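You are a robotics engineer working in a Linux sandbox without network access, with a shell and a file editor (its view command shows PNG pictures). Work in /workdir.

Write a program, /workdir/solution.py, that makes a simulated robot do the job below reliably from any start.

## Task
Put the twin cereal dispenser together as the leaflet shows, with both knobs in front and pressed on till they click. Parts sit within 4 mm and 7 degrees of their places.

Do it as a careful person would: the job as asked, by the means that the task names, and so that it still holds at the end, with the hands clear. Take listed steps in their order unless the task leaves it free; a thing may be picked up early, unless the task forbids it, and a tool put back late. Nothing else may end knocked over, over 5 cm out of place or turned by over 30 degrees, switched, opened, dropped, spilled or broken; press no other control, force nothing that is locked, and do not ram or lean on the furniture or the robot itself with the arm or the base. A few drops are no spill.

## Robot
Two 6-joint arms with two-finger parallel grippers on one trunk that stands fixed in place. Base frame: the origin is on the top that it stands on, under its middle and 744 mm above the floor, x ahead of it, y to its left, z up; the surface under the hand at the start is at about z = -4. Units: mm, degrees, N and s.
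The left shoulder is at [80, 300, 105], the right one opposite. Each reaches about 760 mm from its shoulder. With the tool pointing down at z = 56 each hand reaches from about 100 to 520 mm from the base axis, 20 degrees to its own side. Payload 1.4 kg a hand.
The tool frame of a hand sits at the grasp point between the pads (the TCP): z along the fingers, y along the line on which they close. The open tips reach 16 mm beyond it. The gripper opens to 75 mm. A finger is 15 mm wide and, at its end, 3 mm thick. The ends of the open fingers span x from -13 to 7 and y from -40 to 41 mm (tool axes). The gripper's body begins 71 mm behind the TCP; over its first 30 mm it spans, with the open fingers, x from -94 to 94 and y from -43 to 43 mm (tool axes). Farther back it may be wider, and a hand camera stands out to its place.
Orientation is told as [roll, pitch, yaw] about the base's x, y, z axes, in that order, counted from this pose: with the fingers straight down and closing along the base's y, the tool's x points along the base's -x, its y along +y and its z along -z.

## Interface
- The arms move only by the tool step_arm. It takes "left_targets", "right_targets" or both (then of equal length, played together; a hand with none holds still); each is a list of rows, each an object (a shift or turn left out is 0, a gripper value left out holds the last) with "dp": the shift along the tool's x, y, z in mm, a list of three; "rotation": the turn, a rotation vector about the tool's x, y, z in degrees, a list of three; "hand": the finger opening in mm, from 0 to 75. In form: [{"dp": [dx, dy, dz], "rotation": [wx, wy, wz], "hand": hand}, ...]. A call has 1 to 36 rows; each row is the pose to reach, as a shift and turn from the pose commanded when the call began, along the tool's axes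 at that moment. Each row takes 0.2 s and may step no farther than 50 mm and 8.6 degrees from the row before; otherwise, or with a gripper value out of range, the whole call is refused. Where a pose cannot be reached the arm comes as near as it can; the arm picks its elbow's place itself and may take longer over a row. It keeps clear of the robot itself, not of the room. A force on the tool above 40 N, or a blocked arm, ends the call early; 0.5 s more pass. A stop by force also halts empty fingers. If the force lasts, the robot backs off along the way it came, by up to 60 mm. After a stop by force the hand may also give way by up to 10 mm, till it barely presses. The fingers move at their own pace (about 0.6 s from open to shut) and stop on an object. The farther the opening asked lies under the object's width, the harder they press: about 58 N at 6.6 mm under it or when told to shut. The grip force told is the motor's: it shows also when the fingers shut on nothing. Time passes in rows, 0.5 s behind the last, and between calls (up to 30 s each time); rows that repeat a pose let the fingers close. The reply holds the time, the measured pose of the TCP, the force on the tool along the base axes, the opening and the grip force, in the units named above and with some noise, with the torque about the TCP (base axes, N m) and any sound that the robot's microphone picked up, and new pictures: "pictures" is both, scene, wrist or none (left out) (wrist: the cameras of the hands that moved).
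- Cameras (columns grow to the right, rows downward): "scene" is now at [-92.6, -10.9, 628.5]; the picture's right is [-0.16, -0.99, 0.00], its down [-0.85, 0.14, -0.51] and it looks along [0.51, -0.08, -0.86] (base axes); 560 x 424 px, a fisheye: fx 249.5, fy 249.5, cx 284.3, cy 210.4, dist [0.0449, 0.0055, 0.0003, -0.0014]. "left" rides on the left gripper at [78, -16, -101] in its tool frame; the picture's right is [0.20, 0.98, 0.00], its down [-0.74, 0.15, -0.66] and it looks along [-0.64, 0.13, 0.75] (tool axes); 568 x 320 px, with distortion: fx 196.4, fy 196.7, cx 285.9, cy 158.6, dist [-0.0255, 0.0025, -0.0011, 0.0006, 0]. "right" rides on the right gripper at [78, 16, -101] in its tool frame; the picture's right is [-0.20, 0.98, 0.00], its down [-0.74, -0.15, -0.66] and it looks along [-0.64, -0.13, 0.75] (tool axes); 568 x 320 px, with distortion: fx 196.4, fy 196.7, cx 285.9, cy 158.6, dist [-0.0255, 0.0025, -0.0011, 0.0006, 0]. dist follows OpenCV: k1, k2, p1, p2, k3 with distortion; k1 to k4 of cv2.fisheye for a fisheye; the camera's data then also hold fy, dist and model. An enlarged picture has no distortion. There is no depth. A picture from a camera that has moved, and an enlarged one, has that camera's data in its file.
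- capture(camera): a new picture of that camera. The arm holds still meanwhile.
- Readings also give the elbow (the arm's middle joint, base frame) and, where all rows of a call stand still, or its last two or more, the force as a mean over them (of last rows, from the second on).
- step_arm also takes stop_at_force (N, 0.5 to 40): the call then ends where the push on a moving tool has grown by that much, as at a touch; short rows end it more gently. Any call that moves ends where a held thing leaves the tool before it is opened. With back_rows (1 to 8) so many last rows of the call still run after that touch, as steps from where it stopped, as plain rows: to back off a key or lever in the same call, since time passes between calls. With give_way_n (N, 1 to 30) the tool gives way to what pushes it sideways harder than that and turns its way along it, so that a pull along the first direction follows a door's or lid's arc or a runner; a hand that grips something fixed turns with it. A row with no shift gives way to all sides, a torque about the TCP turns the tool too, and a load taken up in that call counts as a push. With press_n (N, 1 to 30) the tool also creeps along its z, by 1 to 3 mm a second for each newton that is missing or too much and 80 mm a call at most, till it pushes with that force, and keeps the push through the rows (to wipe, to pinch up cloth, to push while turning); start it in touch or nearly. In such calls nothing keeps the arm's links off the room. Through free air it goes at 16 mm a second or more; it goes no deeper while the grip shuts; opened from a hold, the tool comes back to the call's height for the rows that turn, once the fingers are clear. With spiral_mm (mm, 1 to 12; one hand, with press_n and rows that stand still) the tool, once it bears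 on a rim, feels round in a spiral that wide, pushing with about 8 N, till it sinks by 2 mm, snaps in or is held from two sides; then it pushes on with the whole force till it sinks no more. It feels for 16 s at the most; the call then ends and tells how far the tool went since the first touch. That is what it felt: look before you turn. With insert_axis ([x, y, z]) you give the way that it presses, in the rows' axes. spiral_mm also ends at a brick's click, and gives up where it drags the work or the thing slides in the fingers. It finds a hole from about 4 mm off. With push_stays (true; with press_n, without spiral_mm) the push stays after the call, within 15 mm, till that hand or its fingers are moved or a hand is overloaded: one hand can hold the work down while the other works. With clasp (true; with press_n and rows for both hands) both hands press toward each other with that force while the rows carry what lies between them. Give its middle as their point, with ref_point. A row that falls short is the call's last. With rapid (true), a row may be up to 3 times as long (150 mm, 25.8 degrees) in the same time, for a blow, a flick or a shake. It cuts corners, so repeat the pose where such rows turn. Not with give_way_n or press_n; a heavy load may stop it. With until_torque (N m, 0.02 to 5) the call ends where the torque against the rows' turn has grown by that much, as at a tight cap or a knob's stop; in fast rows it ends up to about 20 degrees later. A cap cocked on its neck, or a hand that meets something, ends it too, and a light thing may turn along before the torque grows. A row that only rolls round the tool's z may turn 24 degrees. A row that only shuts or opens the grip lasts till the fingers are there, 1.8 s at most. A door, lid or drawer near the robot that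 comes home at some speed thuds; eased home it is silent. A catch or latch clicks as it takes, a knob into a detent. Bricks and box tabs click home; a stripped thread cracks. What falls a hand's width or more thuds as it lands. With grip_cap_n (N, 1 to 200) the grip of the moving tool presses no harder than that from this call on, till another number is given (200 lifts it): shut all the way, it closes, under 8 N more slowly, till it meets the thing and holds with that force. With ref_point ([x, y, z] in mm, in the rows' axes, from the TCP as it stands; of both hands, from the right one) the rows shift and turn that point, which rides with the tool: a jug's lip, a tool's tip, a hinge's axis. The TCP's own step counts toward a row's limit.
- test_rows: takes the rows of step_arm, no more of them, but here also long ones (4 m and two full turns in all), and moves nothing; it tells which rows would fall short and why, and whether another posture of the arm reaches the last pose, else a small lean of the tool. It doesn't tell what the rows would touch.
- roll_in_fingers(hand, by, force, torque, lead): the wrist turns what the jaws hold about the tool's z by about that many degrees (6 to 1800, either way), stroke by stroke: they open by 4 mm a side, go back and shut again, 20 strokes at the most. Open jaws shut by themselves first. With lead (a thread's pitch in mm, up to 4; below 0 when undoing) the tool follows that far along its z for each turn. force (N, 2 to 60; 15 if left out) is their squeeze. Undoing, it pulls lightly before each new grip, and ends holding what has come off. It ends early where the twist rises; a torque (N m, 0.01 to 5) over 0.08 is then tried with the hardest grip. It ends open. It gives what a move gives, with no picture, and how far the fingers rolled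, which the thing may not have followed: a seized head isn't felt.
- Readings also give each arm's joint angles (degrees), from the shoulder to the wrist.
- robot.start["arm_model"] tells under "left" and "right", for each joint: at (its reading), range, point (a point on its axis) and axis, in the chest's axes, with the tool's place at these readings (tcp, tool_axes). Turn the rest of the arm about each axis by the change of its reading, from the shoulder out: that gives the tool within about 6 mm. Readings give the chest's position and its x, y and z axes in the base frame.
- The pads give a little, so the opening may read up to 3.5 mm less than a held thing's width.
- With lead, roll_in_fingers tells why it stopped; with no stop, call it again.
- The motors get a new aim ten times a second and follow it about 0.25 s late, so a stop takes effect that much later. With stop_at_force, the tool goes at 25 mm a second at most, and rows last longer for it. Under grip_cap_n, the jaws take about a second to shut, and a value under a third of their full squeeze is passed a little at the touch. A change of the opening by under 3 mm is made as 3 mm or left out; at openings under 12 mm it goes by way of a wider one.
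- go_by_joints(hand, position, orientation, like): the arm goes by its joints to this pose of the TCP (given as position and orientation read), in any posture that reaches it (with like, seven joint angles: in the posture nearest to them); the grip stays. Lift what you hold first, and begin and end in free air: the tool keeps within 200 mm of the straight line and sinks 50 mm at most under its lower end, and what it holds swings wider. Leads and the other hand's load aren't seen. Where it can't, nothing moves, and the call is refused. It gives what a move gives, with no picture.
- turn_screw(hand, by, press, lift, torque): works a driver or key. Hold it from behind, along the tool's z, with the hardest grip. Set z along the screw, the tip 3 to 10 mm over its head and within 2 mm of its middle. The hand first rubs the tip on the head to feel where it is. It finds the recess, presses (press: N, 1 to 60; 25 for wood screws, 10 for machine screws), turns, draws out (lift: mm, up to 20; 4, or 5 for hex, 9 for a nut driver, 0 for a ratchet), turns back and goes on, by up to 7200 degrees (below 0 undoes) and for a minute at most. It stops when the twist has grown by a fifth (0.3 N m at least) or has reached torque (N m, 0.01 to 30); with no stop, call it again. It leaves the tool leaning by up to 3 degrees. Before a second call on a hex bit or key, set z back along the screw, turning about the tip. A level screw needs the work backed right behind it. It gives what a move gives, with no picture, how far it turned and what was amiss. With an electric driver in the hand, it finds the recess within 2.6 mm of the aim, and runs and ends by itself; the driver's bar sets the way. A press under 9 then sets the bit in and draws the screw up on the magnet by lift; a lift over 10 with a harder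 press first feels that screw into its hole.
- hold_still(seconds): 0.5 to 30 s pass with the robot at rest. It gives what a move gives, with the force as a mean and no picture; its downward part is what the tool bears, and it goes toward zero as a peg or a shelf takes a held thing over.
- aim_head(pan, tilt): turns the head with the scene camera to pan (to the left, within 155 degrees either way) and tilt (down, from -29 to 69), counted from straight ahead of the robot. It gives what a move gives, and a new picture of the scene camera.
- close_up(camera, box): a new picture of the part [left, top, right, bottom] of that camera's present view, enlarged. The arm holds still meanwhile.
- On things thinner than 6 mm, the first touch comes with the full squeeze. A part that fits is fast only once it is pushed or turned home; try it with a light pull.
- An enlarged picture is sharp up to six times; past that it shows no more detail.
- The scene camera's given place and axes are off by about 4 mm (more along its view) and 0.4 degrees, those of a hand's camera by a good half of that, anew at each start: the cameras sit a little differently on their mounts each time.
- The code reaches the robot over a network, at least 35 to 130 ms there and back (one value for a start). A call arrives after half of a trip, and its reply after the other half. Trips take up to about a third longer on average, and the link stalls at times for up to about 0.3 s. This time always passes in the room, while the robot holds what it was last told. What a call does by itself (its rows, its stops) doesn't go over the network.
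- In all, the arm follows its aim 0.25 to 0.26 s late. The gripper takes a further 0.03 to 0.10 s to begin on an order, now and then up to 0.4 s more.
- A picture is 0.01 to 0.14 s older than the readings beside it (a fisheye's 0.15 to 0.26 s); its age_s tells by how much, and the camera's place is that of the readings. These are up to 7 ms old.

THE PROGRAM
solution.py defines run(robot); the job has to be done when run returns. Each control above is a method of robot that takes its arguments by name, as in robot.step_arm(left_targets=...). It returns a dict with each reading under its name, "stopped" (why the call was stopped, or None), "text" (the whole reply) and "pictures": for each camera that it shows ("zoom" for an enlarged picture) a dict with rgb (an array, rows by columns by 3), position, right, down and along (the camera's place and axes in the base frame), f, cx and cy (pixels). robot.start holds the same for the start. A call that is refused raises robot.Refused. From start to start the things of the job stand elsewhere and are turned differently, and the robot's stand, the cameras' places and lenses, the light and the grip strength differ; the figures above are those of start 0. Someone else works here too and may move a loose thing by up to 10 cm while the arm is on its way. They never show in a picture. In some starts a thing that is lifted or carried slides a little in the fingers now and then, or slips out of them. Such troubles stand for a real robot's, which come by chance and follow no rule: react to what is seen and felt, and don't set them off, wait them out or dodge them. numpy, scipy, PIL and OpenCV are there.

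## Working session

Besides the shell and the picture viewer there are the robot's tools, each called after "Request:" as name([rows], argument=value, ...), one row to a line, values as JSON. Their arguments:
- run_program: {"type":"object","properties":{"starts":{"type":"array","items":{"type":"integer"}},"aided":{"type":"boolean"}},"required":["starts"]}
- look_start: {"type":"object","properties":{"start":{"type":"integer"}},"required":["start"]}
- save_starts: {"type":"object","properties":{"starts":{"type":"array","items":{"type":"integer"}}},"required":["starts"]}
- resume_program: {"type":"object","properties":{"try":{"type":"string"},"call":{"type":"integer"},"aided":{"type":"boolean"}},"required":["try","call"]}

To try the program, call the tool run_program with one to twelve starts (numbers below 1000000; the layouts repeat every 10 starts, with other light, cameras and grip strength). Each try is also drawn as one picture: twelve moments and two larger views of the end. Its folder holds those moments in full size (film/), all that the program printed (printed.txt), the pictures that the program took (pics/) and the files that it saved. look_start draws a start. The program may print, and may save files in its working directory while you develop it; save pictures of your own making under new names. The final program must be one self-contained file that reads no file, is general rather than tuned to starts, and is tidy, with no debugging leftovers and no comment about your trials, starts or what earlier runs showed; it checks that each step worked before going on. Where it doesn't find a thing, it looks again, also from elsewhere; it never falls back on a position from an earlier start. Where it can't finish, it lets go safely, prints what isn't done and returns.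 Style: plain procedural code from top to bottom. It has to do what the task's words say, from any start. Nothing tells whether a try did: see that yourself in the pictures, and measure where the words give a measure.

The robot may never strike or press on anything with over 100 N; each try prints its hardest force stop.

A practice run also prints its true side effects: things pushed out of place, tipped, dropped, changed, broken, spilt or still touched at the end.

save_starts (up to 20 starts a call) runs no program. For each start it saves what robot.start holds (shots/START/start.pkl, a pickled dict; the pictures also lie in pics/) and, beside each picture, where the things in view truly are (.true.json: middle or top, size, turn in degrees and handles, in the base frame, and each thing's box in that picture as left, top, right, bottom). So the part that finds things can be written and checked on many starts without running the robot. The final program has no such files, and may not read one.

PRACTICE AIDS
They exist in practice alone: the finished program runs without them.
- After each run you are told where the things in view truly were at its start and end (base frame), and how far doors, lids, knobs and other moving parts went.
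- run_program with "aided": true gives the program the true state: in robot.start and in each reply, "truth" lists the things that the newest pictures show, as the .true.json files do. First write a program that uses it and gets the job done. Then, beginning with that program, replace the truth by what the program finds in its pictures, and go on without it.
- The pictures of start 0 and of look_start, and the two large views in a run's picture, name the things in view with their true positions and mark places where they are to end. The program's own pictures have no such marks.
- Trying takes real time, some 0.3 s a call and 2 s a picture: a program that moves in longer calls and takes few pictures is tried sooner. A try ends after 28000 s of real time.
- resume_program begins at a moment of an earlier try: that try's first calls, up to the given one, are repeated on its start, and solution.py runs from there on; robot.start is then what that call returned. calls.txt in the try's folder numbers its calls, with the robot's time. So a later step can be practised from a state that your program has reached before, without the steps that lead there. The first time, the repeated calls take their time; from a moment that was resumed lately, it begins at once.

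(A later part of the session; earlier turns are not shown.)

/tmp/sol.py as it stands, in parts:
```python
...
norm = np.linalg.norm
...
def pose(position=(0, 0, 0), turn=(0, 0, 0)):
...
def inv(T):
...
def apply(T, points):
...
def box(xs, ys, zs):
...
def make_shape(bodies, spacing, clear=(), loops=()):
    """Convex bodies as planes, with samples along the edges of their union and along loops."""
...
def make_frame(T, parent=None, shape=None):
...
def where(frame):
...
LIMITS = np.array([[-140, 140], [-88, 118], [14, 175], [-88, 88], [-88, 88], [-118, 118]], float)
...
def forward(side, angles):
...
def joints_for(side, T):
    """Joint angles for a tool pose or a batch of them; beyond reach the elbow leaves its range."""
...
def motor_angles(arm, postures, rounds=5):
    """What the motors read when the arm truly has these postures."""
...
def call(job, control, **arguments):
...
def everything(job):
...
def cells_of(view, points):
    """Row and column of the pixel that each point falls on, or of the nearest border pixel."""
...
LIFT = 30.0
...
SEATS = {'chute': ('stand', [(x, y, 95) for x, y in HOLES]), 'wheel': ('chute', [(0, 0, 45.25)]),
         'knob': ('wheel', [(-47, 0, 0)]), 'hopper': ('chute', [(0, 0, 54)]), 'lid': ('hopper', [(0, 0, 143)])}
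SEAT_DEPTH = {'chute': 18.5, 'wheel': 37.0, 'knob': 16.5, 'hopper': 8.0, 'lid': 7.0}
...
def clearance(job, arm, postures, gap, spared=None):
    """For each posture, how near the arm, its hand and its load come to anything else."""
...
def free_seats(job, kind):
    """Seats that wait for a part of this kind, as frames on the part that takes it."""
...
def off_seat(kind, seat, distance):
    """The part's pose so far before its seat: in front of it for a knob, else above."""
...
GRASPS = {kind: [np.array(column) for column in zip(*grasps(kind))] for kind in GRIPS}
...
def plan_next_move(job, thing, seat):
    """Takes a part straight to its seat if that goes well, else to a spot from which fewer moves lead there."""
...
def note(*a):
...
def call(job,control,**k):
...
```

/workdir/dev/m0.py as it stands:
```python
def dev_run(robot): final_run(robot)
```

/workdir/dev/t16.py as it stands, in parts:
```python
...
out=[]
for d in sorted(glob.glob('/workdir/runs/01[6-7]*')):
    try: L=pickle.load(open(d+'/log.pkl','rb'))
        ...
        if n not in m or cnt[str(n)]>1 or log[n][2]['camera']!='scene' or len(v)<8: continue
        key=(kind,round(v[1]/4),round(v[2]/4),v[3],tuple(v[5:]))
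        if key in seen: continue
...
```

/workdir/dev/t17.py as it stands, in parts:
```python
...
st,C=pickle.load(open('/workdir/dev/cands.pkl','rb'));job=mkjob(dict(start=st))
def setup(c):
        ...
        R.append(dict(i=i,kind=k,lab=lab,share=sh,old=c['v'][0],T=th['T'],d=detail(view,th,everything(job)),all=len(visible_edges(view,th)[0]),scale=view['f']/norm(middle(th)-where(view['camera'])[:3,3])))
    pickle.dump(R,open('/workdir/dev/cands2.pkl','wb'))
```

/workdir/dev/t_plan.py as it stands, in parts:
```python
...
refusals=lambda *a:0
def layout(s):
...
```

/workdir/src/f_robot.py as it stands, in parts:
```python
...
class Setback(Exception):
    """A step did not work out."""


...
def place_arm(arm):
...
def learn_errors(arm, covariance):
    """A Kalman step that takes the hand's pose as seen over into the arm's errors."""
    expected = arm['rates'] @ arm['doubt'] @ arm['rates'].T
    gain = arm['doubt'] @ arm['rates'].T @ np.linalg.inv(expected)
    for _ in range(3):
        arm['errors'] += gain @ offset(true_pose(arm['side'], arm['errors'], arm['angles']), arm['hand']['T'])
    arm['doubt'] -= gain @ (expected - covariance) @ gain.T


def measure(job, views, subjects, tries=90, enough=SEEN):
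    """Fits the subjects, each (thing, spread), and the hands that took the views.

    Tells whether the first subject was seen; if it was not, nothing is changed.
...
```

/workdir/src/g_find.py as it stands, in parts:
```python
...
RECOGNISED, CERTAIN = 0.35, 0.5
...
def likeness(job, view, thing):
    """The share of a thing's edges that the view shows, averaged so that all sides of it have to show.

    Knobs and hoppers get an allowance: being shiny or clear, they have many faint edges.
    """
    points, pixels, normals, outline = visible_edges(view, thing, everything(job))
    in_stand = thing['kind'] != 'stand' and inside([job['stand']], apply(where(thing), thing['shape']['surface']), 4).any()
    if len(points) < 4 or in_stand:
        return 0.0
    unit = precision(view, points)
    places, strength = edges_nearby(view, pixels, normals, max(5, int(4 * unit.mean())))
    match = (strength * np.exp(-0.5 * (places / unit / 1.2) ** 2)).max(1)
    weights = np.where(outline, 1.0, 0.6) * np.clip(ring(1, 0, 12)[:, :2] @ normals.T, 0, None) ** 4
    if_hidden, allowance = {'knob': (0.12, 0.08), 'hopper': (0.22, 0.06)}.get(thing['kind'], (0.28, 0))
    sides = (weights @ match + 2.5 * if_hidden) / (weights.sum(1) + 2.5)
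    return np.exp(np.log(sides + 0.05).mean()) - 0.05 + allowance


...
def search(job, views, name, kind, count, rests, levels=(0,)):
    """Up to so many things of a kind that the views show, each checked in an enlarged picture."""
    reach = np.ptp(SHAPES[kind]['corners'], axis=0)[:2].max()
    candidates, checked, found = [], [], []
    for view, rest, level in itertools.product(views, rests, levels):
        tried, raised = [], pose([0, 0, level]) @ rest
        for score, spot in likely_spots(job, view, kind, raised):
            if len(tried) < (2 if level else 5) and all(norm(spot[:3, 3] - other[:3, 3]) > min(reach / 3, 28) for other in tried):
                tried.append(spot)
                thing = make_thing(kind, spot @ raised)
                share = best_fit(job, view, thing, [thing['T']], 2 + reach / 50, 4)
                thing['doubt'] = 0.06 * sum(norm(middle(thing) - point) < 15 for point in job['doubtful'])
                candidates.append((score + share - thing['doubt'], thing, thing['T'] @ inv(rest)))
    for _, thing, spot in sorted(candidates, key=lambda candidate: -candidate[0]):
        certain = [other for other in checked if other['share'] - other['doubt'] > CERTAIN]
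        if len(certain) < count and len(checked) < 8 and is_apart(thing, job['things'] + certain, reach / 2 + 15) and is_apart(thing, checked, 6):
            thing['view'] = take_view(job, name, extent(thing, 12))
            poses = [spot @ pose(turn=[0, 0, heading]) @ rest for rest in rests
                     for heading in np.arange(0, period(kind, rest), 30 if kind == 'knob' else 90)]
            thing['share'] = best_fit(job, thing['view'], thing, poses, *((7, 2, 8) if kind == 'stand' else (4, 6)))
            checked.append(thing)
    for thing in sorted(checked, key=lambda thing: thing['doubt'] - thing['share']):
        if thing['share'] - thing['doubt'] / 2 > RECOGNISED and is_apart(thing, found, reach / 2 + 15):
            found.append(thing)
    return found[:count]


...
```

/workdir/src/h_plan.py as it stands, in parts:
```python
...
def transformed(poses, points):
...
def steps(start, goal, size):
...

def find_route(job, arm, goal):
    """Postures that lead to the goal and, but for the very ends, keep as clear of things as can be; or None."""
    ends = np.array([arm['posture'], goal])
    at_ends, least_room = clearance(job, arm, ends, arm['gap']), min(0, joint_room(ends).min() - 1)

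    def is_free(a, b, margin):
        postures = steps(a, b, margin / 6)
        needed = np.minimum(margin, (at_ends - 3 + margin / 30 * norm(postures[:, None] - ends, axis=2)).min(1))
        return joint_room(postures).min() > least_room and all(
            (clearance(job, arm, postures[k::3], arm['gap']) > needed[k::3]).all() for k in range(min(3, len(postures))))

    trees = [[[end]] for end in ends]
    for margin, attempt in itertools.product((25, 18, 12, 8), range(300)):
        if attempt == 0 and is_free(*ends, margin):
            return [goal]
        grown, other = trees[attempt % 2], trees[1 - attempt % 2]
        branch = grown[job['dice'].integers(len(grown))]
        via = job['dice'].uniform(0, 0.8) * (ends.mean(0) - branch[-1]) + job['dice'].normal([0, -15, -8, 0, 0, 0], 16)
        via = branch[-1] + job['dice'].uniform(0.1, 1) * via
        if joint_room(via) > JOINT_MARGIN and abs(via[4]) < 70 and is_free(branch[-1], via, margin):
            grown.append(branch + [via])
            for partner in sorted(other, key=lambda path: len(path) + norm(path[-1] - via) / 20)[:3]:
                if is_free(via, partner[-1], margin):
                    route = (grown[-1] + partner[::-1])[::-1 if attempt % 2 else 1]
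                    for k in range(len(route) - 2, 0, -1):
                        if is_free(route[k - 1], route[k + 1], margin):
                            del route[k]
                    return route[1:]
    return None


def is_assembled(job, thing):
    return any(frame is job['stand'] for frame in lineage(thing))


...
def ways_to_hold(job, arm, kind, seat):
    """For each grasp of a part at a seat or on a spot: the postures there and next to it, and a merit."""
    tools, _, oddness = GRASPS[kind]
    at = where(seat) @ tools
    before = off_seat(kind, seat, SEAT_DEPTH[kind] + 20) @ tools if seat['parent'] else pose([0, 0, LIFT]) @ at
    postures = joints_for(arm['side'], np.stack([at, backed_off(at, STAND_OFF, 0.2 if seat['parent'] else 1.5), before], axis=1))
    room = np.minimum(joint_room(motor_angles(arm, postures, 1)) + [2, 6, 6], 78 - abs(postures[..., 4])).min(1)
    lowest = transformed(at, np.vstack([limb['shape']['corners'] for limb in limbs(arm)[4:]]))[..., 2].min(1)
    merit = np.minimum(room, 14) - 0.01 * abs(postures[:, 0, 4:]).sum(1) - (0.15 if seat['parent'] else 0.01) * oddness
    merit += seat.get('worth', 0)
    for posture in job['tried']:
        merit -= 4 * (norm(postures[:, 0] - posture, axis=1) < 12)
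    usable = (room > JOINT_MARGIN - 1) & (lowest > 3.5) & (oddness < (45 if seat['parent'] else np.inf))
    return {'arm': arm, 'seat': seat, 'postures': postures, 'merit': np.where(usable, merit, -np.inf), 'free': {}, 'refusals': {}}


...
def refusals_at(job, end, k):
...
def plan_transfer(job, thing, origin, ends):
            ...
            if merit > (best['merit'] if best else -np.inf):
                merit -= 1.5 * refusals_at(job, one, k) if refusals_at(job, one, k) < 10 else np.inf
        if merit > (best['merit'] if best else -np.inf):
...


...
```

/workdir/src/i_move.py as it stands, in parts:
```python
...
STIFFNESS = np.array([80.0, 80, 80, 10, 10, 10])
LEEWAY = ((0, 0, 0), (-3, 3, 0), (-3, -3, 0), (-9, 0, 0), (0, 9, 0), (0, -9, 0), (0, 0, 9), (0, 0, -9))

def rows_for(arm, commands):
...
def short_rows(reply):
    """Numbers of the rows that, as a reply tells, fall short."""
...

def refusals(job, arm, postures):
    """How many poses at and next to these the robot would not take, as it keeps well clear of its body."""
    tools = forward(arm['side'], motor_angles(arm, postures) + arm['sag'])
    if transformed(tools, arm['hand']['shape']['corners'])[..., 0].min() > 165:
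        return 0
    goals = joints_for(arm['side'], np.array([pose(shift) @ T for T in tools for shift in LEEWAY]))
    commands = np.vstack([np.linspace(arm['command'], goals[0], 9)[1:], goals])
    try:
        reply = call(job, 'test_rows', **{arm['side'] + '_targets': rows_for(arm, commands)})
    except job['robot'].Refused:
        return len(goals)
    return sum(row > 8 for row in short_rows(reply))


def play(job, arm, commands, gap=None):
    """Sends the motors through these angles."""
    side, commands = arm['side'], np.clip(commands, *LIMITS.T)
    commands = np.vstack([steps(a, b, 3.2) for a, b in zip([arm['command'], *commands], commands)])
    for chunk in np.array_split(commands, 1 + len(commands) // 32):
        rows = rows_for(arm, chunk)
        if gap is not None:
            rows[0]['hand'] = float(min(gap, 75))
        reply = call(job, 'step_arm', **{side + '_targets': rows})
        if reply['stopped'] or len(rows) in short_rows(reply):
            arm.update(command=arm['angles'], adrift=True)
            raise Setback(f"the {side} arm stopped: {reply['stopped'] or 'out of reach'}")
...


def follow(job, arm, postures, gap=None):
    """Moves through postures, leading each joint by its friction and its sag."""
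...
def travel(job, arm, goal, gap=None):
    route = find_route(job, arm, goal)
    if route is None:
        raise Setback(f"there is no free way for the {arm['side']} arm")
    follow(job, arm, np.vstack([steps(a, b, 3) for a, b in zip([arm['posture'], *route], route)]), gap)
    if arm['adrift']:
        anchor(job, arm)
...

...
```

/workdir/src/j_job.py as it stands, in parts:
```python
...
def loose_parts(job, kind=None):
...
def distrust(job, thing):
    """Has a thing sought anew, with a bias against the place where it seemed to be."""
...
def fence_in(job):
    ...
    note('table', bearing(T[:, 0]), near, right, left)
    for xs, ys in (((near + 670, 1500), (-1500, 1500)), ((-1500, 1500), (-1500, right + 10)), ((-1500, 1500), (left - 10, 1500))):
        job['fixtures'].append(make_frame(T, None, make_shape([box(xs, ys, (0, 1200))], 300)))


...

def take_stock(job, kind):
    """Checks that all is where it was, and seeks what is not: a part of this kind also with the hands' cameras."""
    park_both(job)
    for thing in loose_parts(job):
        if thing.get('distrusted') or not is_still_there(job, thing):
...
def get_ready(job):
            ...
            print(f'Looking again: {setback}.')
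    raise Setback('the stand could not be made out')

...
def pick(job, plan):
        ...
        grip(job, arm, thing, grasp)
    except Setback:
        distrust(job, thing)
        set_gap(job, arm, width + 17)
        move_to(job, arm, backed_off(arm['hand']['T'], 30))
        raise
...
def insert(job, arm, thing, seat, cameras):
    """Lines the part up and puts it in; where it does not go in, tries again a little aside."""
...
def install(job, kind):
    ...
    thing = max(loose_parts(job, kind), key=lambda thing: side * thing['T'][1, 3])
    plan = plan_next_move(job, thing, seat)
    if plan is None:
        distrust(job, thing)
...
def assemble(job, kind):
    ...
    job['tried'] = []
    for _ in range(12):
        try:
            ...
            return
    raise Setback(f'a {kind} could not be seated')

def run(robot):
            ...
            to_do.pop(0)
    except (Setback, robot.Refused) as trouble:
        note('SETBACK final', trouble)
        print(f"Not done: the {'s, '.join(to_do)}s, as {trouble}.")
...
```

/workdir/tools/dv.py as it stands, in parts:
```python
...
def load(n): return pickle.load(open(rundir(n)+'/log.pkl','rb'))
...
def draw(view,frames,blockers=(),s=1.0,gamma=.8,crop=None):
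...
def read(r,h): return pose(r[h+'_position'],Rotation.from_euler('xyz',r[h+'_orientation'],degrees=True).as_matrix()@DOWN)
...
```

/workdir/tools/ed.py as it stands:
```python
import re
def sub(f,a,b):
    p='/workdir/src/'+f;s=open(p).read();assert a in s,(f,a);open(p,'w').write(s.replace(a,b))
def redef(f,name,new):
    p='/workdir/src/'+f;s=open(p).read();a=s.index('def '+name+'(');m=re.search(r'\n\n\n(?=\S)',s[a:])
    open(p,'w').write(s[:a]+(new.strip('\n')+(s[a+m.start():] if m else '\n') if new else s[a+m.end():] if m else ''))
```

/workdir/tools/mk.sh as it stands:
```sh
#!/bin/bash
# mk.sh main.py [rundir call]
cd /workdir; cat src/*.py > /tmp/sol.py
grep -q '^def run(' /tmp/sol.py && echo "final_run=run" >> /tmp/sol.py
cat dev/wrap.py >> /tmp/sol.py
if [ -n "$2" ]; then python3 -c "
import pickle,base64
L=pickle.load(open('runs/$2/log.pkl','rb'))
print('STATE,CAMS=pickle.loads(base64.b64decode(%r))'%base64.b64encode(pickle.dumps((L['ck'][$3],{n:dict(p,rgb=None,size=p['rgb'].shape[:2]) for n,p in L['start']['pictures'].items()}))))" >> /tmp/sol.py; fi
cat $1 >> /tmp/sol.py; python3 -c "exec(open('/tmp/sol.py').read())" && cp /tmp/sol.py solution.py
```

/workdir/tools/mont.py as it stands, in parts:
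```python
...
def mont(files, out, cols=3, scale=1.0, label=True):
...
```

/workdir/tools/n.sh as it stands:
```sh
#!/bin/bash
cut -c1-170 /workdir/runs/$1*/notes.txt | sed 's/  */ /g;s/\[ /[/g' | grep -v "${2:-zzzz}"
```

```bash
cd /workdir && sed -i "s#glob.glob('/workdir/runs/01\[6-7\]\*')#glob.glob('/workdir/runs/01[6-7]*')+glob.glob('/workdir/runs/021*')#" dev/t16.py && sed -i "s/key=(kind,round/if kind!='knob': continue\n        key=(kind,round/" dev/t16.py && python3 dev/t16.py && time python3 dev/t17.py && cat > /tmp/q.py <<'E'
__name__='x'
exec(open('/workdir/dev/t17.py').read())
R=pickle.load(open('/workdir/dev/cands2.pkl','rb'))
tr=sorted([r for r in R if r['lab']<9],key=lambda r:r['share']);fa=sorted([r for r in R if r['lab']>=9],key=lambda r:-r['share'])
print(len(tr),[round(r['share'],2) for r in tr]);print(len(fa),[round(r['share'],2) for r in fa[:30]])
ims=[]
for r in tr[:12]+fa[:18]:
    view,th,lab=setup(C[r['i']]);th['T']=r['T']
    im=draw(view,[th],everything(job),s=1);im=cv2.resize(im,(170,150),interpolation=cv2.INTER_AREA);cv2.putText(im,'%d %.2f z%d'%(r['i'],r['share'],th['T'][2,3]),(2,12),0,.42,(255,0,0));ims.append(im)
mont(ims,'v/a.png',6)
E
python3 /tmp/q.py | sed 's/np.float64//g;s/[()]//g'
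```

```text
Counter({'knob': 271})
83 [0.0, 0.0, 0.0, 0.0, 0.38, 0.38, 0.4, 0.42, 0.43, 0.43, 0.44, 0.44, 0.44, 0.44, 0.44, 0.45, 0.45, 0.45, 0.45, 0.45, 0.46, 0.46, 0.46, 0.46, 0.46, 0.46, 0.46, 0.47, 0.47, 0.48, 0.48, 0.48, 0.48, 0.48, 0.49, 0.49, 0.49, 0.49, 0.49, 0.49, 0.49, 0.49, 0.49, 0.5, 0.5, 0.5, 0.5, 0.5, 0.5, 0.5, 0.5, 0.51, 0.51, 0.51, 0.51, 0.51, 0.51, 0.51, 0.51, 0.51, 0.51, 0.51, 0.51, 0.52, 0.52, 0.52, 0.52, 0.52, 0.52, 0.52, 0.52, 0.52, 0.52, 0.53, 0.53, 0.54, 0.54, 0.55, 0.55, 0.58, 0.6, 0.6, 0.6]
188 [0.65, 0.64, 0.53, 0.51, 0.5, 0.44, 0.39, 0.36, 0.36, 0.34, 0.33, 0.33, 0.33, 0.33, 0.33, 0.31, 0.3, 0.3, 0.3, 0.3, 0.3, 0.3, 0.3, 0.3, 0.3, 0.3, 0.29, 0.29, 0.29, 0.29]
real	0m14.799s
user	0m14.787s
sys	0m0.104s
```

View /workdir/v/a.png

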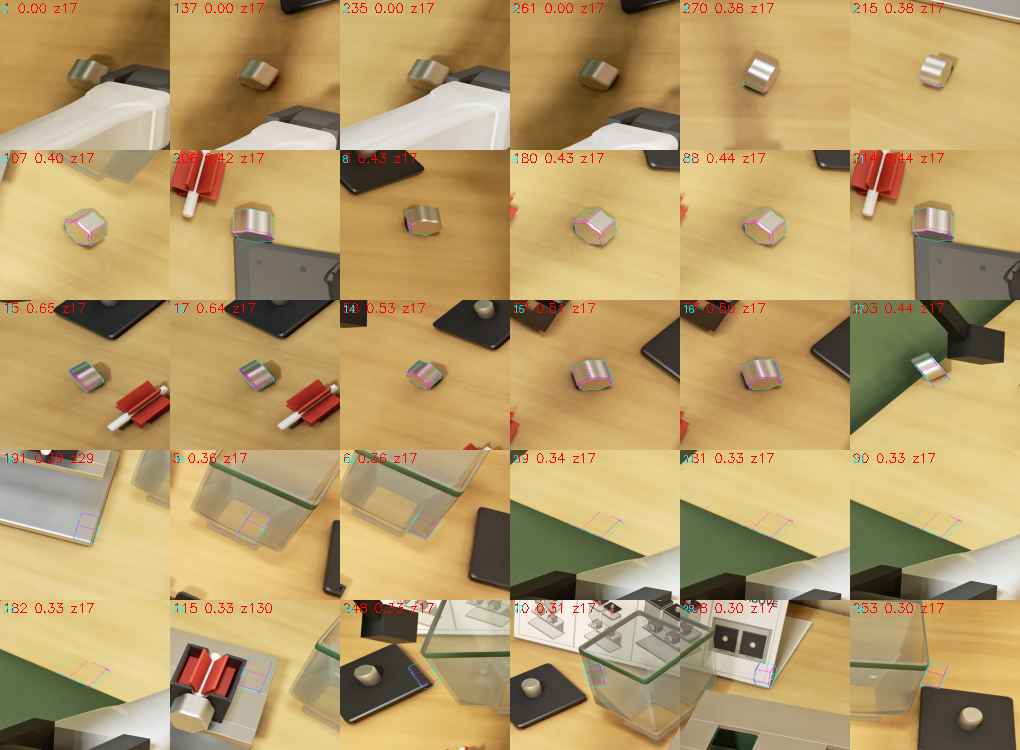

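```bash
cd /workdir && cat > /tmp/q.py <<'E'
__name__='x'
exec(open('/workdir/dev/t17.py').read())
R=pickle.load(open('/workdir/dev/cands2.pkl','rb'))
X=[]
for r in R:
    if r['share']<.22: continue
    view,th,lab=setup(C[r['i']]);th['T']=r['T']
    P=apply(th['T'],.8*th['shape']['surface']);cells=cells_of(view,P)
    g=norm(np.concatenate([s[cells] for s in view['slopes']],1),axis=1)
    b=view['smooth'][cells].mean(1)
    X.append((r['lab']<9 or r['share']>.42,r['share'],np.percentile(g,50),np.percentile(g,50)*r['scale'],np.percentile(g,65)*r['scale'],np.mean(abs(b-np.median(b)))/(b.mean()+25),r['i']))
X=np.array(X)
np.set_printoptions(precision=3)
for lab in (1,0):
    print(lab,(X[:,0]==lab).sum());print(np.percentile(X[X[:,0]==lab][:,1:6],[0,5,25,50,75,90,100],axis=0))
F=X[X[:,0]==0];print(F[np.argsort(-F[:,1])][:14,1:])
E
python3 /tmp/q.py
```

```text
1 85
[[ 0.381  0.004  0.009  0.022  0.065]
 [ 0.430  0.005  0.012  0.026  0.073]
 [ 0.462  0.008  0.019  0.037  0.094]
 [ 0.497  0.013  0.033  0.052  0.113]
 [ 0.516  0.015  0.040  0.066  0.143]
 [ 0.540  0.022  0.054  0.077  0.228]
 [ 0.647  0.039  0.114  0.159  0.286]]
0 85
[[ 0.221  0.002  0.006  0.007  0.007]
 [ 0.224  0.003  0.007  0.009  0.011]
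 [ 0.238  0.004  0.009  0.011  0.017]
 [ 0.263  0.005  0.013  0.017  0.042]
 [ 0.292  0.006  0.017  0.028  0.099]
 [ 0.320  0.010  0.026  0.043  0.139]
 [ 0.392  0.023  0.051  0.069  0.423]]
[[   0.392    0.004    0.012    0.015    0.059  191.000]
 [   0.360    0.006    0.015    0.017    0.018    5.000]
 [   0.356    0.008    0.022    0.029    0.016    6.000]
 [   0.337    0.004    0.010    0.011    0.011   89.000]
 [   0.334    0.004    0.010    0.011    0.011  181.000]
 [   0.334    0.004    0.010    0.011    0.014   90.000]
 [   0.329    0.004    0.010    0.011    0.012  182.000]
 [   0.329    0.004    0.013    0.015    0.014  115.000]
 [   0.327    0.005    0.012    0.016    0.423  248.000]
 [   0.309    0.010    0.021    0.028    0.063   10.000]
 [   0.305    0.004    0.009    0.014    0.056  208.000]
 [   0.304    0.003    0.008    0.010    0.029  253.000]
 [   0.302    0.011    0.022    0.027    0.057   11.000]
 [   0.302    0.018    0.043    0.049    0.118  264.000]]
```

```bash
cd /workdir && tools/n.sh 021_start135 'glide\|camfit\|gap\|line_up\|press\|watching' | grep -B6 -A22 'a lid is not' | grep 'lid' | cut -c1-150 | head -24
```

```text
802 1056s CHECKPOINT lid
805 1072s best_fit lid 0.61 [360. 470. 0.] 31 [0. 0. 1.]
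806 1072s best_fit lid 0.68 [531. -262. 0.] 16 [0. 0. 1.]
807 1072s plan lid left 13.34 45.00 [360. 470.] [379. 159. 292.]
809 1080s measure lid False 0.10 d [0. 0. 0. 0. 0. 0.]
811 1083s SETBACK a lid is not where it was
812 1086s CHECKPOINT lid
814 1092s best_fit lid 0.68 [531. -262. 0.] 16 [0. 0. 1.]
818 1092s best_fit lid 0.59 [360. 393. 0.] 31 [0. 0. 1.]
818 1092s best_fit lid 0.13 [363. 359. 0.] 10 [0. 0. 1.]
818 1092s best_fit lid 0.10 [340. 409. 0.] 58 [0. 0. 1.]
818 1092s best_fit lid 0.11 [473. 691. 0.] 31 [0. 0. 1.]
818 1092s best_fit lid 0.09 [332. 361. 0.] 1 [0. 0. 1.]
818 1092s best_fit lid 0.36 [344. 382. 33.] 31 [0. 0. -1.]
818 1092s best_fit lid 0.11 [317. 396. 33.] 61 [0. 0. -1.]
818 1092s best_fit lid 0.14 [462. 697. 33.] 20 [-0. 0. -1.]
818 1092s best_fit lid 0.10 [317. 354. 33.] 87 [0. 0. -1.]
818 1092s best_fit lid 0.09 [400. 411. 33.] 73 [0. 0. -1.]
819 1092s best_fit lid 0.66 [359. 392. 0.] 31 [0. 0. 1.]
819 1092s plan lid left 13.56 45.00 [359. 392.] [379. 159. 292.]
821 1102s measure lid True 0.63 d [-1.2 0.1 0. 0. 0. 0.6] l[0.1 0.2 0.6 0.1 -0.1 -1.2]
824 1108s measure lid True 0.58 d [-0.6 0.1 0. 0. 0. -0. ] l[0.9 1.1 -0.7 -0.3 -0.1 -0.3]
826 1111s measure lid True 0.58 d [-0.8 1. 0. 0. 0. 0.3] l[0.4 0.2 -0.9 -0.1 0.1 -0.1]
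829 1114s measure lid True 0.57 d [0.3 -0.2 0.1 -0.4 -0.1 -0.2] l[0.1 -1.1 0.1 -0. -0. 0.1]
```

```bash
cd /workdir && cp -r src /tmp/src_021 && cat > /tmp/e.py <<'E'
import sys;sys.path.insert(0,'tools')
from ed import *
sub('i_move.py',"LEEWAY = ((0, 0, 0), (-3, 3, 0), (-3, -3, 0), (-9, 0, 0), (0, 9, 0), (0, -9, 0), (0, 0, 9), (0, 0, -9))",
 "LEEWAY = ((0, 0, 0), (-5, 5, 0), (-5, -5, 0), (-16, 0, 0), (0, 16, 0), (0, -16, 0))")
redef('i_move.py','refusals','''def refusals(job, arm, postures):
    """How many poses on and next to the ways from the first posture to the others lie too near the robot's body."""
    postures = np.vstack([postures, (postures[0] + postures[1:]) / 2])
    tools = forward(arm['side'], motor_angles(arm, postures) + arm['sag'])
    if transformed(tools, arm['hand']['shape']['corners'])[..., 0].min() > 180:
        return 0
    goals = joints_for(arm['side'], np.array([pose(shift) @ T for T in tools for shift in LEEWAY]))
    commands = np.vstack([np.linspace(arm['command'], goals[0], 7)[1:], goals])
    try:
        reply = call(job, 'test_rows', **{arm['side'] + '_targets': rows_for(arm, commands)})
    except job['robot'].Refused:
        return len(goals)
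    return sum(row > 6 for row in short_rows(reply))


def shy_away(job, arm):
    """Takes a hand a little away from the robot's body, next to which it cannot move freely."""
    T = arm['hand']['T']
    way = min((np.array([T[0, 3] - 60, T[1, 3] - y, 40]) for y in (-300, 0, 300)), key=norm)
    call(job, 'step_arm', **{arm['side'] + '_targets': [{'dp': (15 * way @ T[:3, :3] / norm(way)).tolist()}]})
''')
sub('i_move.py',"""        if reply['stopped'] or len(rows) in short_rows(reply):
""","""        if "meet the robot's body" in reply['text']:
            shy_away(job, arm)
        if reply['stopped'] or short_rows(reply):
""")
sub('h_plan.py',"merit -= 1.5 * refusals_at(job, one, k) if refusals_at(job, one, k) < 10 else np.inf","merit -= refusals_at(job, one, k) if refusals_at(job, one, k) < 12 else np.inf")
sub('h_plan.py',"""                    route = (grown[-1] + partner[::-1])[::-1 if attempt % 2 else 1]
                    for k in range(len(route) - 2, 0, -1):
                        if is_free(route[k - 1], route[k + 1], margin):
                            del route[k]
                    return route[1:]
""","""                    return shortened((grown[-1] + partner[::-1])[::-1 if attempt % 2 else 1], is_free, margin)[1:]
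""")
sub('h_plan.py',"def find_route(",'''def shortened(route, is_free, margin):
    """Leaves out the corners of a route, or pulls them in, as far as the way stays free."""
    for share in (0.6, 0.4, 0.25):
        for k in range(len(route) - 2, 0, -1):
            before, corner, after = route[k - 1:k + 2]
            if is_free(before, after, margin):
                del route[k]
                continue
            nearest = min(steps(before, after, 5), key=lambda posture: norm(posture - corner))
            corner = corner + share * (nearest - corner)
            if is_free(before, corner, margin) and is_free(corner, after, margin):
                route[k] = corner
    return route


def find_route(''')
sub('j_job.py',"""    except Setback:
        distrust(job, thing)
""","""    except Setback:
        if not arm['adrift']:
            distrust(job, thing)
""")
sub('g_find.py',"""    Knobs and hoppers get an allowance: being shiny or clear, they have many faint edges.
""","""    Hoppers and knobs have many faint edges and get an allowance, a knob as far as it glints.
""")
sub('g_find.py',"""    if_hidden, allowance = {'knob': (0.12, 0.08), 'hopper': (0.22, 0.06)}.get(thing['kind'], (0.28, 0))
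""","""    within = view['smooth'][cells_of(view, apply(where(thing), 0.7 * thing['shape']['surface']))].mean(1)
    glint = np.mean(abs(within - np.median(within))) / (within.mean() + 25)
    if_hidden, allowance = {'knob': (0.12, min(1.4 * glint, 0.09)), 'hopper': (0.22, 0.06)}.get(thing['kind'], (0.28, 0))
""")
sub('g_find.py',"thing['doubt'] = 0.06 *","thing['doubt'] = 0.08 *")
sub('g_find.py',"thing['share'] - thing['doubt'] / 2 > RECOGNISED","thing['share'] - thing['doubt'] > RECOGNISED")
E
python3 /tmp/e.py && python3 dev/t17.py && cat > /tmp/q.py <<'E'
import pickle
R=pickle.load(open('/workdir/dev/cands2.pkl','rb'))
tr=sorted([r for r in R if r['lab']<9],key=lambda r:r['share']);fa=sorted([r for r in R if r['lab']>=9],key=lambda r:-r['share'])
print(len(tr),' '.join('%.2f'%r['share'] for r in tr[:30]));print(len(fa),' '.join('%.2f'%r['share'] for r in fa[:30]))
E
python3 /tmp/q.py; cat dev/t_plan.py | cut -c1-200
```

```text
83 0.00 0.00 0.00 0.00 0.39 0.39 0.41 0.43 0.44 0.44 0.45 0.45 0.45 0.45 0.45 0.46 0.46 0.46 0.46 0.46 0.47 0.47 0.47 0.47 0.47 0.47 0.47 0.48 0.48 0.49
188 0.66 0.65 0.54 0.52 0.51 0.45 0.35 0.34 0.32 0.31 0.31 0.31 0.30 0.30 0.30 0.30 0.30 0.30 0.29 0.29 0.29 0.28 0.27 0.27 0.27 0.27 0.27 0.27 0.27 0.27
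exec(open('/workdir/tools/dv.py').read())
refusals=lambda *a:0
def layout(s):
    st=pickle.load(open(f'shots/{s}/start.pkl','rb'));job=make_job(types.SimpleNamespace(start=st))
    tr=json.load(open(glob.glob(f'shots/{s}/pics/*scene*.true.json')[0]))['things']
    for t in tr[:11]:
        n=t['name'].split()[-1];job['things'].append(dict(make_frame(pose(t['centre'][:2]+[RESTS[n][0][2,3]],[0,0,t['yaw']+90])@pose([9.4 if n=='wheel' else 0,0,0]),None,SHAPES[n]),kind=n))
    job['stand']=job['things'][0]
    b=min((t for t in tr if 'box' in t['name']),key=lambda t:t['centre'][1]);T=pose(b['centre'][:2]+[0],[0,0,b['yaw']+90])
    for xs,ys in (((-110,900),(-1500,1500)),((-1900,900),(-900,-95)),((-1900,900),(1130,1900))): job['fixtures'].append(make_frame(T,None,make_shape([box(xs,ys,(0,1200))],300)))
    for a in job['arms'].values(): a['angles']=joints_for(a['side'],tool_pose([280,BASE[a['side']][1],440],0,82));place_arm(a)
    return job
def chain(job,thing,seat):
    out=''
    for _ in range(6):
        p=plan_next_move(job,thing,seat)
        if p is None: return out+'FAIL'
        p['grasp']=GRASPS[thing['kind']][0][p['grasp']]
        out+='%s%d/%d'%(p['arm']['side'][0],np.degrees(np.arctan2(p['grasp'][0,2]+p['grasp'][1,2],-p['grasp'][2,2])),p['merit'])
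        thing.update(T=p['seat']['T'],parent=p['seat']['parent'])
        if thing['parent']: return out
        out+='>'
    return out+'LOOP'
if __name__=='__main__':
  for s in range(10):
    job=layout(s);t0=time.time();o=[]
    for kind in SEATS:
        o.append(kind[0].upper())
        for _ in range(2):
            seat=free_seats(job,kind)[0];side=apply(inv(job['stand']['T']),where(seat)[:3,3])[1]
            thing=max(loose_parts(job,kind),key=lambda t:side*t['T'][1,3]);o.append(chain(job,thing,seat));thing.update(T=seat['T'],parent=seat['parent'])
    print(s,*o,'%ds'%(time.time()-t0))
```

```bash
cd /workdir && cat > /tmp/e.py <<'E'
import sys;sys.path.insert(0,'tools')
from ed import *
sub('j_job.py',"""    for xs, ys in (((near + 670, 1500), (-1500, 1500)), ((-1500, 1500), (-1500, right + 10)), ((-1500, 1500), (left - 10, 1500))):
        job['fixtures'].append(make_frame(T, None, make_shape([box(xs, ys, (0, 1200))], 300)))
""","""    wall = make_shape([box((0, 1000), (-1500, 1500), (0, 1200))], 300)
    job['walls'] = [make_frame(T @ pose(turn=[0, 0, heading]) @ pose([distance, 0, 0]), None, wall)
                    for heading, distance in ((0, near + 670), (-90, -right - 10), (90, left - 10))]
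    job['fixtures'] += job['walls']


def correct_walls(job, thing):
    \"\"\"Sets back a wall that a part seems to lie in by a little.\"\"\"
    for wall in job['walls']:
        depth = apply(inv(wall['T']) @ where(thing), thing['shape']['corners'])[:, 0].max()
        if 0 < depth < 25:
            wall['T'] = wall['T'] @ pose([depth, 0, 0])
""")
sub('j_job.py',"""    take_stock(job, kind)
    if not loose_parts(job, kind):
        raise Setback(f'no loose {kind} is to be seen')
""","""    for _ in range(3):
        take_stock(job, kind)
        if loose_parts(job, kind):
            break
        job['doubtful'] = []
    else:
        raise Failure(f'no loose {kind} is to be found')
""")
sub('j_job.py',"""    plan = plan_next_move(job, thing, seat)
""","""    correct_walls(job, thing)
    plan = plan_next_move(job, thing, seat)
""")
sub('j_job.py',"for _ in range(12):","for _ in range(18):")
sub('j_job.py',"    raise Setback(f'a {kind} could not be seated')","    raise Failure(f'a {kind} could not be seated')")
sub('j_job.py',"    raise Setback('the stand could not be made out')","    raise Failure('the stand could not be made out')")
sub('j_job.py',"""    except (Setback, robot.Refused) as trouble:
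        note(""","""    except (Failure, Setback, robot.Refused) as trouble:
        note(""")
sub('f_robot.py','''    """A step did not work out."""
''','''    """A step did not work out, and may be tried again."""


class Failure(Exception):
    """The job cannot be finished."""
''')
E
python3 /tmp/e.py && cat > dev/t20.py <<'E'
__name__='x'
exec(open('/workdir/dev/t_plan.py').read())
for s in range(10):
    job=layout(s);t0=time.time();o=[]
    for kind in SEATS:
        o.append(kind[0].upper())
        for _ in range(2):
            seat=free_seats(job,kind)[0];side=apply(inv(job['stand']['T']),where(seat)[:3,3])[1]
            thing=max(loose_parts(job,kind),key=lambda t:side*t['T'][1,3])
            for _ in range(4):
                p=plan_next_move(job,thing,seat);arm=p['arm'];a0=arm['angles'];g,w,_=(c[p['grasp']] for c in GRASPS[kind])
                arm.update(angles=motor_angles(arm,p['postures'][2]),load=thing,gap=w);place_arm(arm);thing.update(parent=arm['hand'],T=inv(g))
                T=off_seat(kind,seat,SEAT_DEPTH[kind]+22) if p['seat']['parent'] else pose([0,0,LIFT])@p['seat']['T']
                route=find_route(job,arm,joints_for(arm['side'],T@g))
                if route is None: o.append('NONE')
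                else:
                    P=np.vstack([steps(a,b,3) for a,b in zip([arm['posture'],*route],route)]);z=(forward(arm['side'],P)@inv(g))[:,2,3]
                    o.append('%d/%d/%d/%d'%(len(route),len(P),z.max()-T[2,3],clearance(job,arm,P[3:-3] if len(P)>6 else P,w).min()))
                thing.update(T=p['seat']['T'],parent=p['seat']['parent']);arm.update(angles=a0,load=None);place_arm(arm)
                if thing['parent']: break
    print(s,*o,'%ds'%(time.time()-t0),flush=True)
E
python3 dev/t20.py
```

```text
0 C 2/42/42/25 2/49/44/27 W 2/43/14/25 3/28/50/27 K 3/56/18/24 2/24/39/25 H 2/31/68/21 4/29/164/22 L 3/50/99/29 3/70/130/25 1s
1 C 2/28/10/28 2/36/234/31 W 3/73/140/27 2/27/138/27 K 3/82/45/25 4/51/157/27 H 3/38/69/24 3/42/27/28 L 3/51/31/26 4/48/42/26 2s
2 C 2/28/10/27 1/39/3/25 2/38/25/26 W 2/29/32/24 2/24/58/21 K 3/54/124/25 1/54/58/26 2/44/0/25 H 3/31/55/25 2/31/37/19 L 3/42/108/25 2/61/68/29 9s
3 C 2/30/9/27 1/34/1/25 3/35/26/23 W 4/40/62/16 2/47/10/26 K 3/40/65/23 3/63/123/26 H 2/35/124/22 2/40/62/22 L 3/50/23/25 2/56/51/27 4s
4 C 2/35/9/27 2/37/11/27 W 2/53/18/27 2/38/9/26 K 4/76/206/25 2/33/104/18 2/43/0/25 H 3/36/42/27 2/38/75/17 L 2/45/37/26 2/60/21/25 7s
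5 C 1/16/3/27 2/37/26/28 2/31/29/29 W 3/37/56/16 2/35/91/32 2/46/98/27 K 4/86/23/25 2/34/1/26 H 3/34/33/23 3/38/22/25 L 3/53/24/24 2/51/323/25 8s
6 C 2/31/25/24 2/48/77/25 W 2/48/60/26 2/18/56/28 K 3/51/136/24 3/29/19/26 1/14/0/30 H 2/34/97/18 3/16/20/20 L 3/54/101/26 3/54/43/23 7s
7 C 3/50/56/25 3/43/108/28 2/45/22/28 W 2/37/23/27 3/55/94/29 K 3/42/37/25 3/44/68/31 H 2/28/75/20 2/22/55/24 L 2/45/172/31 3/61/146/26 4s
8 C 2/36/26/27 2/29/184/23 W 2/59/75/17 2/31/62/23 K 3/45/73/31 2/34/74/31 2/41/0/25 H 3/37/29/20 2/41/100/19 L 3/41/23/25 1/9/3/32 2/54/60/31 9s
9 C 2/50/13/16 3/30/143/24 2/48/98/27 W 2/35/8/25 3/49/185/31 K 3/53/248/26 3/55/273/25 1/33/0/28 H 2/34/136/25 3/54/143/22 L 2/41/56/27 3/47/78/25 9s
```

```bash
cd /workdir && cat > /tmp/e.py <<'E'
import sys;sys.path.insert(0,'tools')
from ed import *
sub('h_plan.py',"def shortened(",'''def steps_along(route, size):
    return np.vstack([steps(a, b, size) for a, b in zip(route, route[1:])])


def shortened(''')
sub('h_plan.py',"            return [goal]\n","            return steps(*ends, 3)\n")
sub('h_plan.py',"return shortened((grown[-1] + partner[::-1])[::-1 if attempt % 2 else 1], is_free, margin)[1:]","return steps_along(shortened((grown[-1] + partner[::-1])[::-1 if attempt % 2 else 1], is_free, margin), 3)")
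sub('h_plan.py',"def is_assembled(",'''def effort(job, arm, route):
    """Grows with how far and how high a route carries the hand, and with how near it comes to things."""
    return (forward(arm['side'], route)[:, 2, 3] + 12 * np.maximum(0, 25 - clearance(job, arm, route, arm['gap']))).sum()


def is_assembled(''')
sub('i_move.py',"""    route = find_route(job, arm, goal)
    if route is None:
        raise Setback(f"there is no free way for the {arm['side']} arm")
    follow(job, arm, np.vstack([steps(a, b, 3) for a, b in zip([arm['posture'], *route], route)]), gap)
""","""    routes = [find_route(job, arm, goal) for _ in range(1 if arm['load'] is None else 8)]
    routes = [route for route in routes if route is not None]
    if not routes:
        raise Setback(f"there is no free way for the {arm['side']} arm")
    follow(job, arm, min(routes, key=lambda route: effort(job, arm, route)), gap)
""")
sub('i_move.py',"""    side, commands = arm['side'], np.clip(commands, *LIMITS.T)
    commands = np.vstack([steps(a, b, 3.2) for a, b in zip([arm['command'], *commands], commands)])
""","""    side, commands = arm['side'], steps_along([arm['command'], *np.clip(commands, *LIMITS.T)], 3.2)
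""")
E
python3 /tmp/e.py && python3 - <<'E'
s=open('/workdir/dev/t20.py').read()
s=s.replace("route=find_route(job,arm,joints_for(arm['side'],T@g))","route=min([find_route(job,arm,joints_for(arm['side'],T@g)) for _ in range(8)],key=lambda r:effort(job,arm,r))")
s=s.replace("P=np.vstack([steps(a,b,3) for a,b in zip([arm['posture'],*route],route)])","P=route").replace("'%d/%d/%d/%d'%(len(route),","'%d/%d/%d'%(")
open('/workdir/dev/t20.py','w').write(s)
E
python3 dev/t20.py
```

```text
0 C 40/91/26 48/17/26 W 39/31/25 21/30/24 K 56/0/25 22/0/26 H 27/117/25 18/44/17 L 40/43/25 62/80/27 12s
1 C 27/8/26 18/24/25 W 66/6/25 17/9/23 K 81/23/25 51/136/26 H 31/49/22 36/130/26 L 40/67/24 44/25/27 13s
2 C 28/8/27 26/42/26 36/25/25 W 32/31/25 21/53/28 K 49/2/26 37/36/24 47/0/25 H 34/45/25 32/18/21 L 35/43/29 60/68/30 22s
3 C 28/27/26 30/15/30 35/8/25 W 38/25/19 50/13/26 K 35/0/26 65/79/28 H 29/46/26 41/60/24 L 43/79/25 52/15/25 14s
4 C 35/6/24 36/8/26 W 54/27/24 37/8/25 K 62/0/30 28/36/26 29/0/32 H 34/27/16 30/30/20 L 46/25/26 55/69/32 16s
5 C 16/3/27 30/15/27 33/11/26 W 36/89/20 24/43/30 46/9/26 K 76/24/27 34/6/27 H 34/28/23 35/83/27 L 46/68/27 44/22/26 20s
6 C 30/19/26 42/46/28 W 45/79/26 16/11/27 K 54/70/27 16/0/26 24/0/25 H 25/27/18 17/48/26 L 42/39/30 51/24/26 17s
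7 C 38/57/24 38/48/25 43/14/27 W 36/6/25 52/41/26 K 40/0/24 42/57/25 H 26/53/24 18/52/21 L 40/25/25 59/8/25 16s
8 C 30/31/27 21/35/24 W 54/22/18 27/26/25 K 40/0/26 24/76/31 39/0/28 H 27/37/20 36/74/24 L 39/95/27 12/5/32 52/27/30 20s
9 C 50/6/21 27/44/26 50/33/24 W 36/7/25 28/22/25 K 55/52/26 19/11/25 54/56/23 H 26/46/23 43/52/20 L 42/107/27 33/85/31 23s
```

```bash
cd /workdir && tools/mk.sh dev/m0.py
```

```text
(no output)
```

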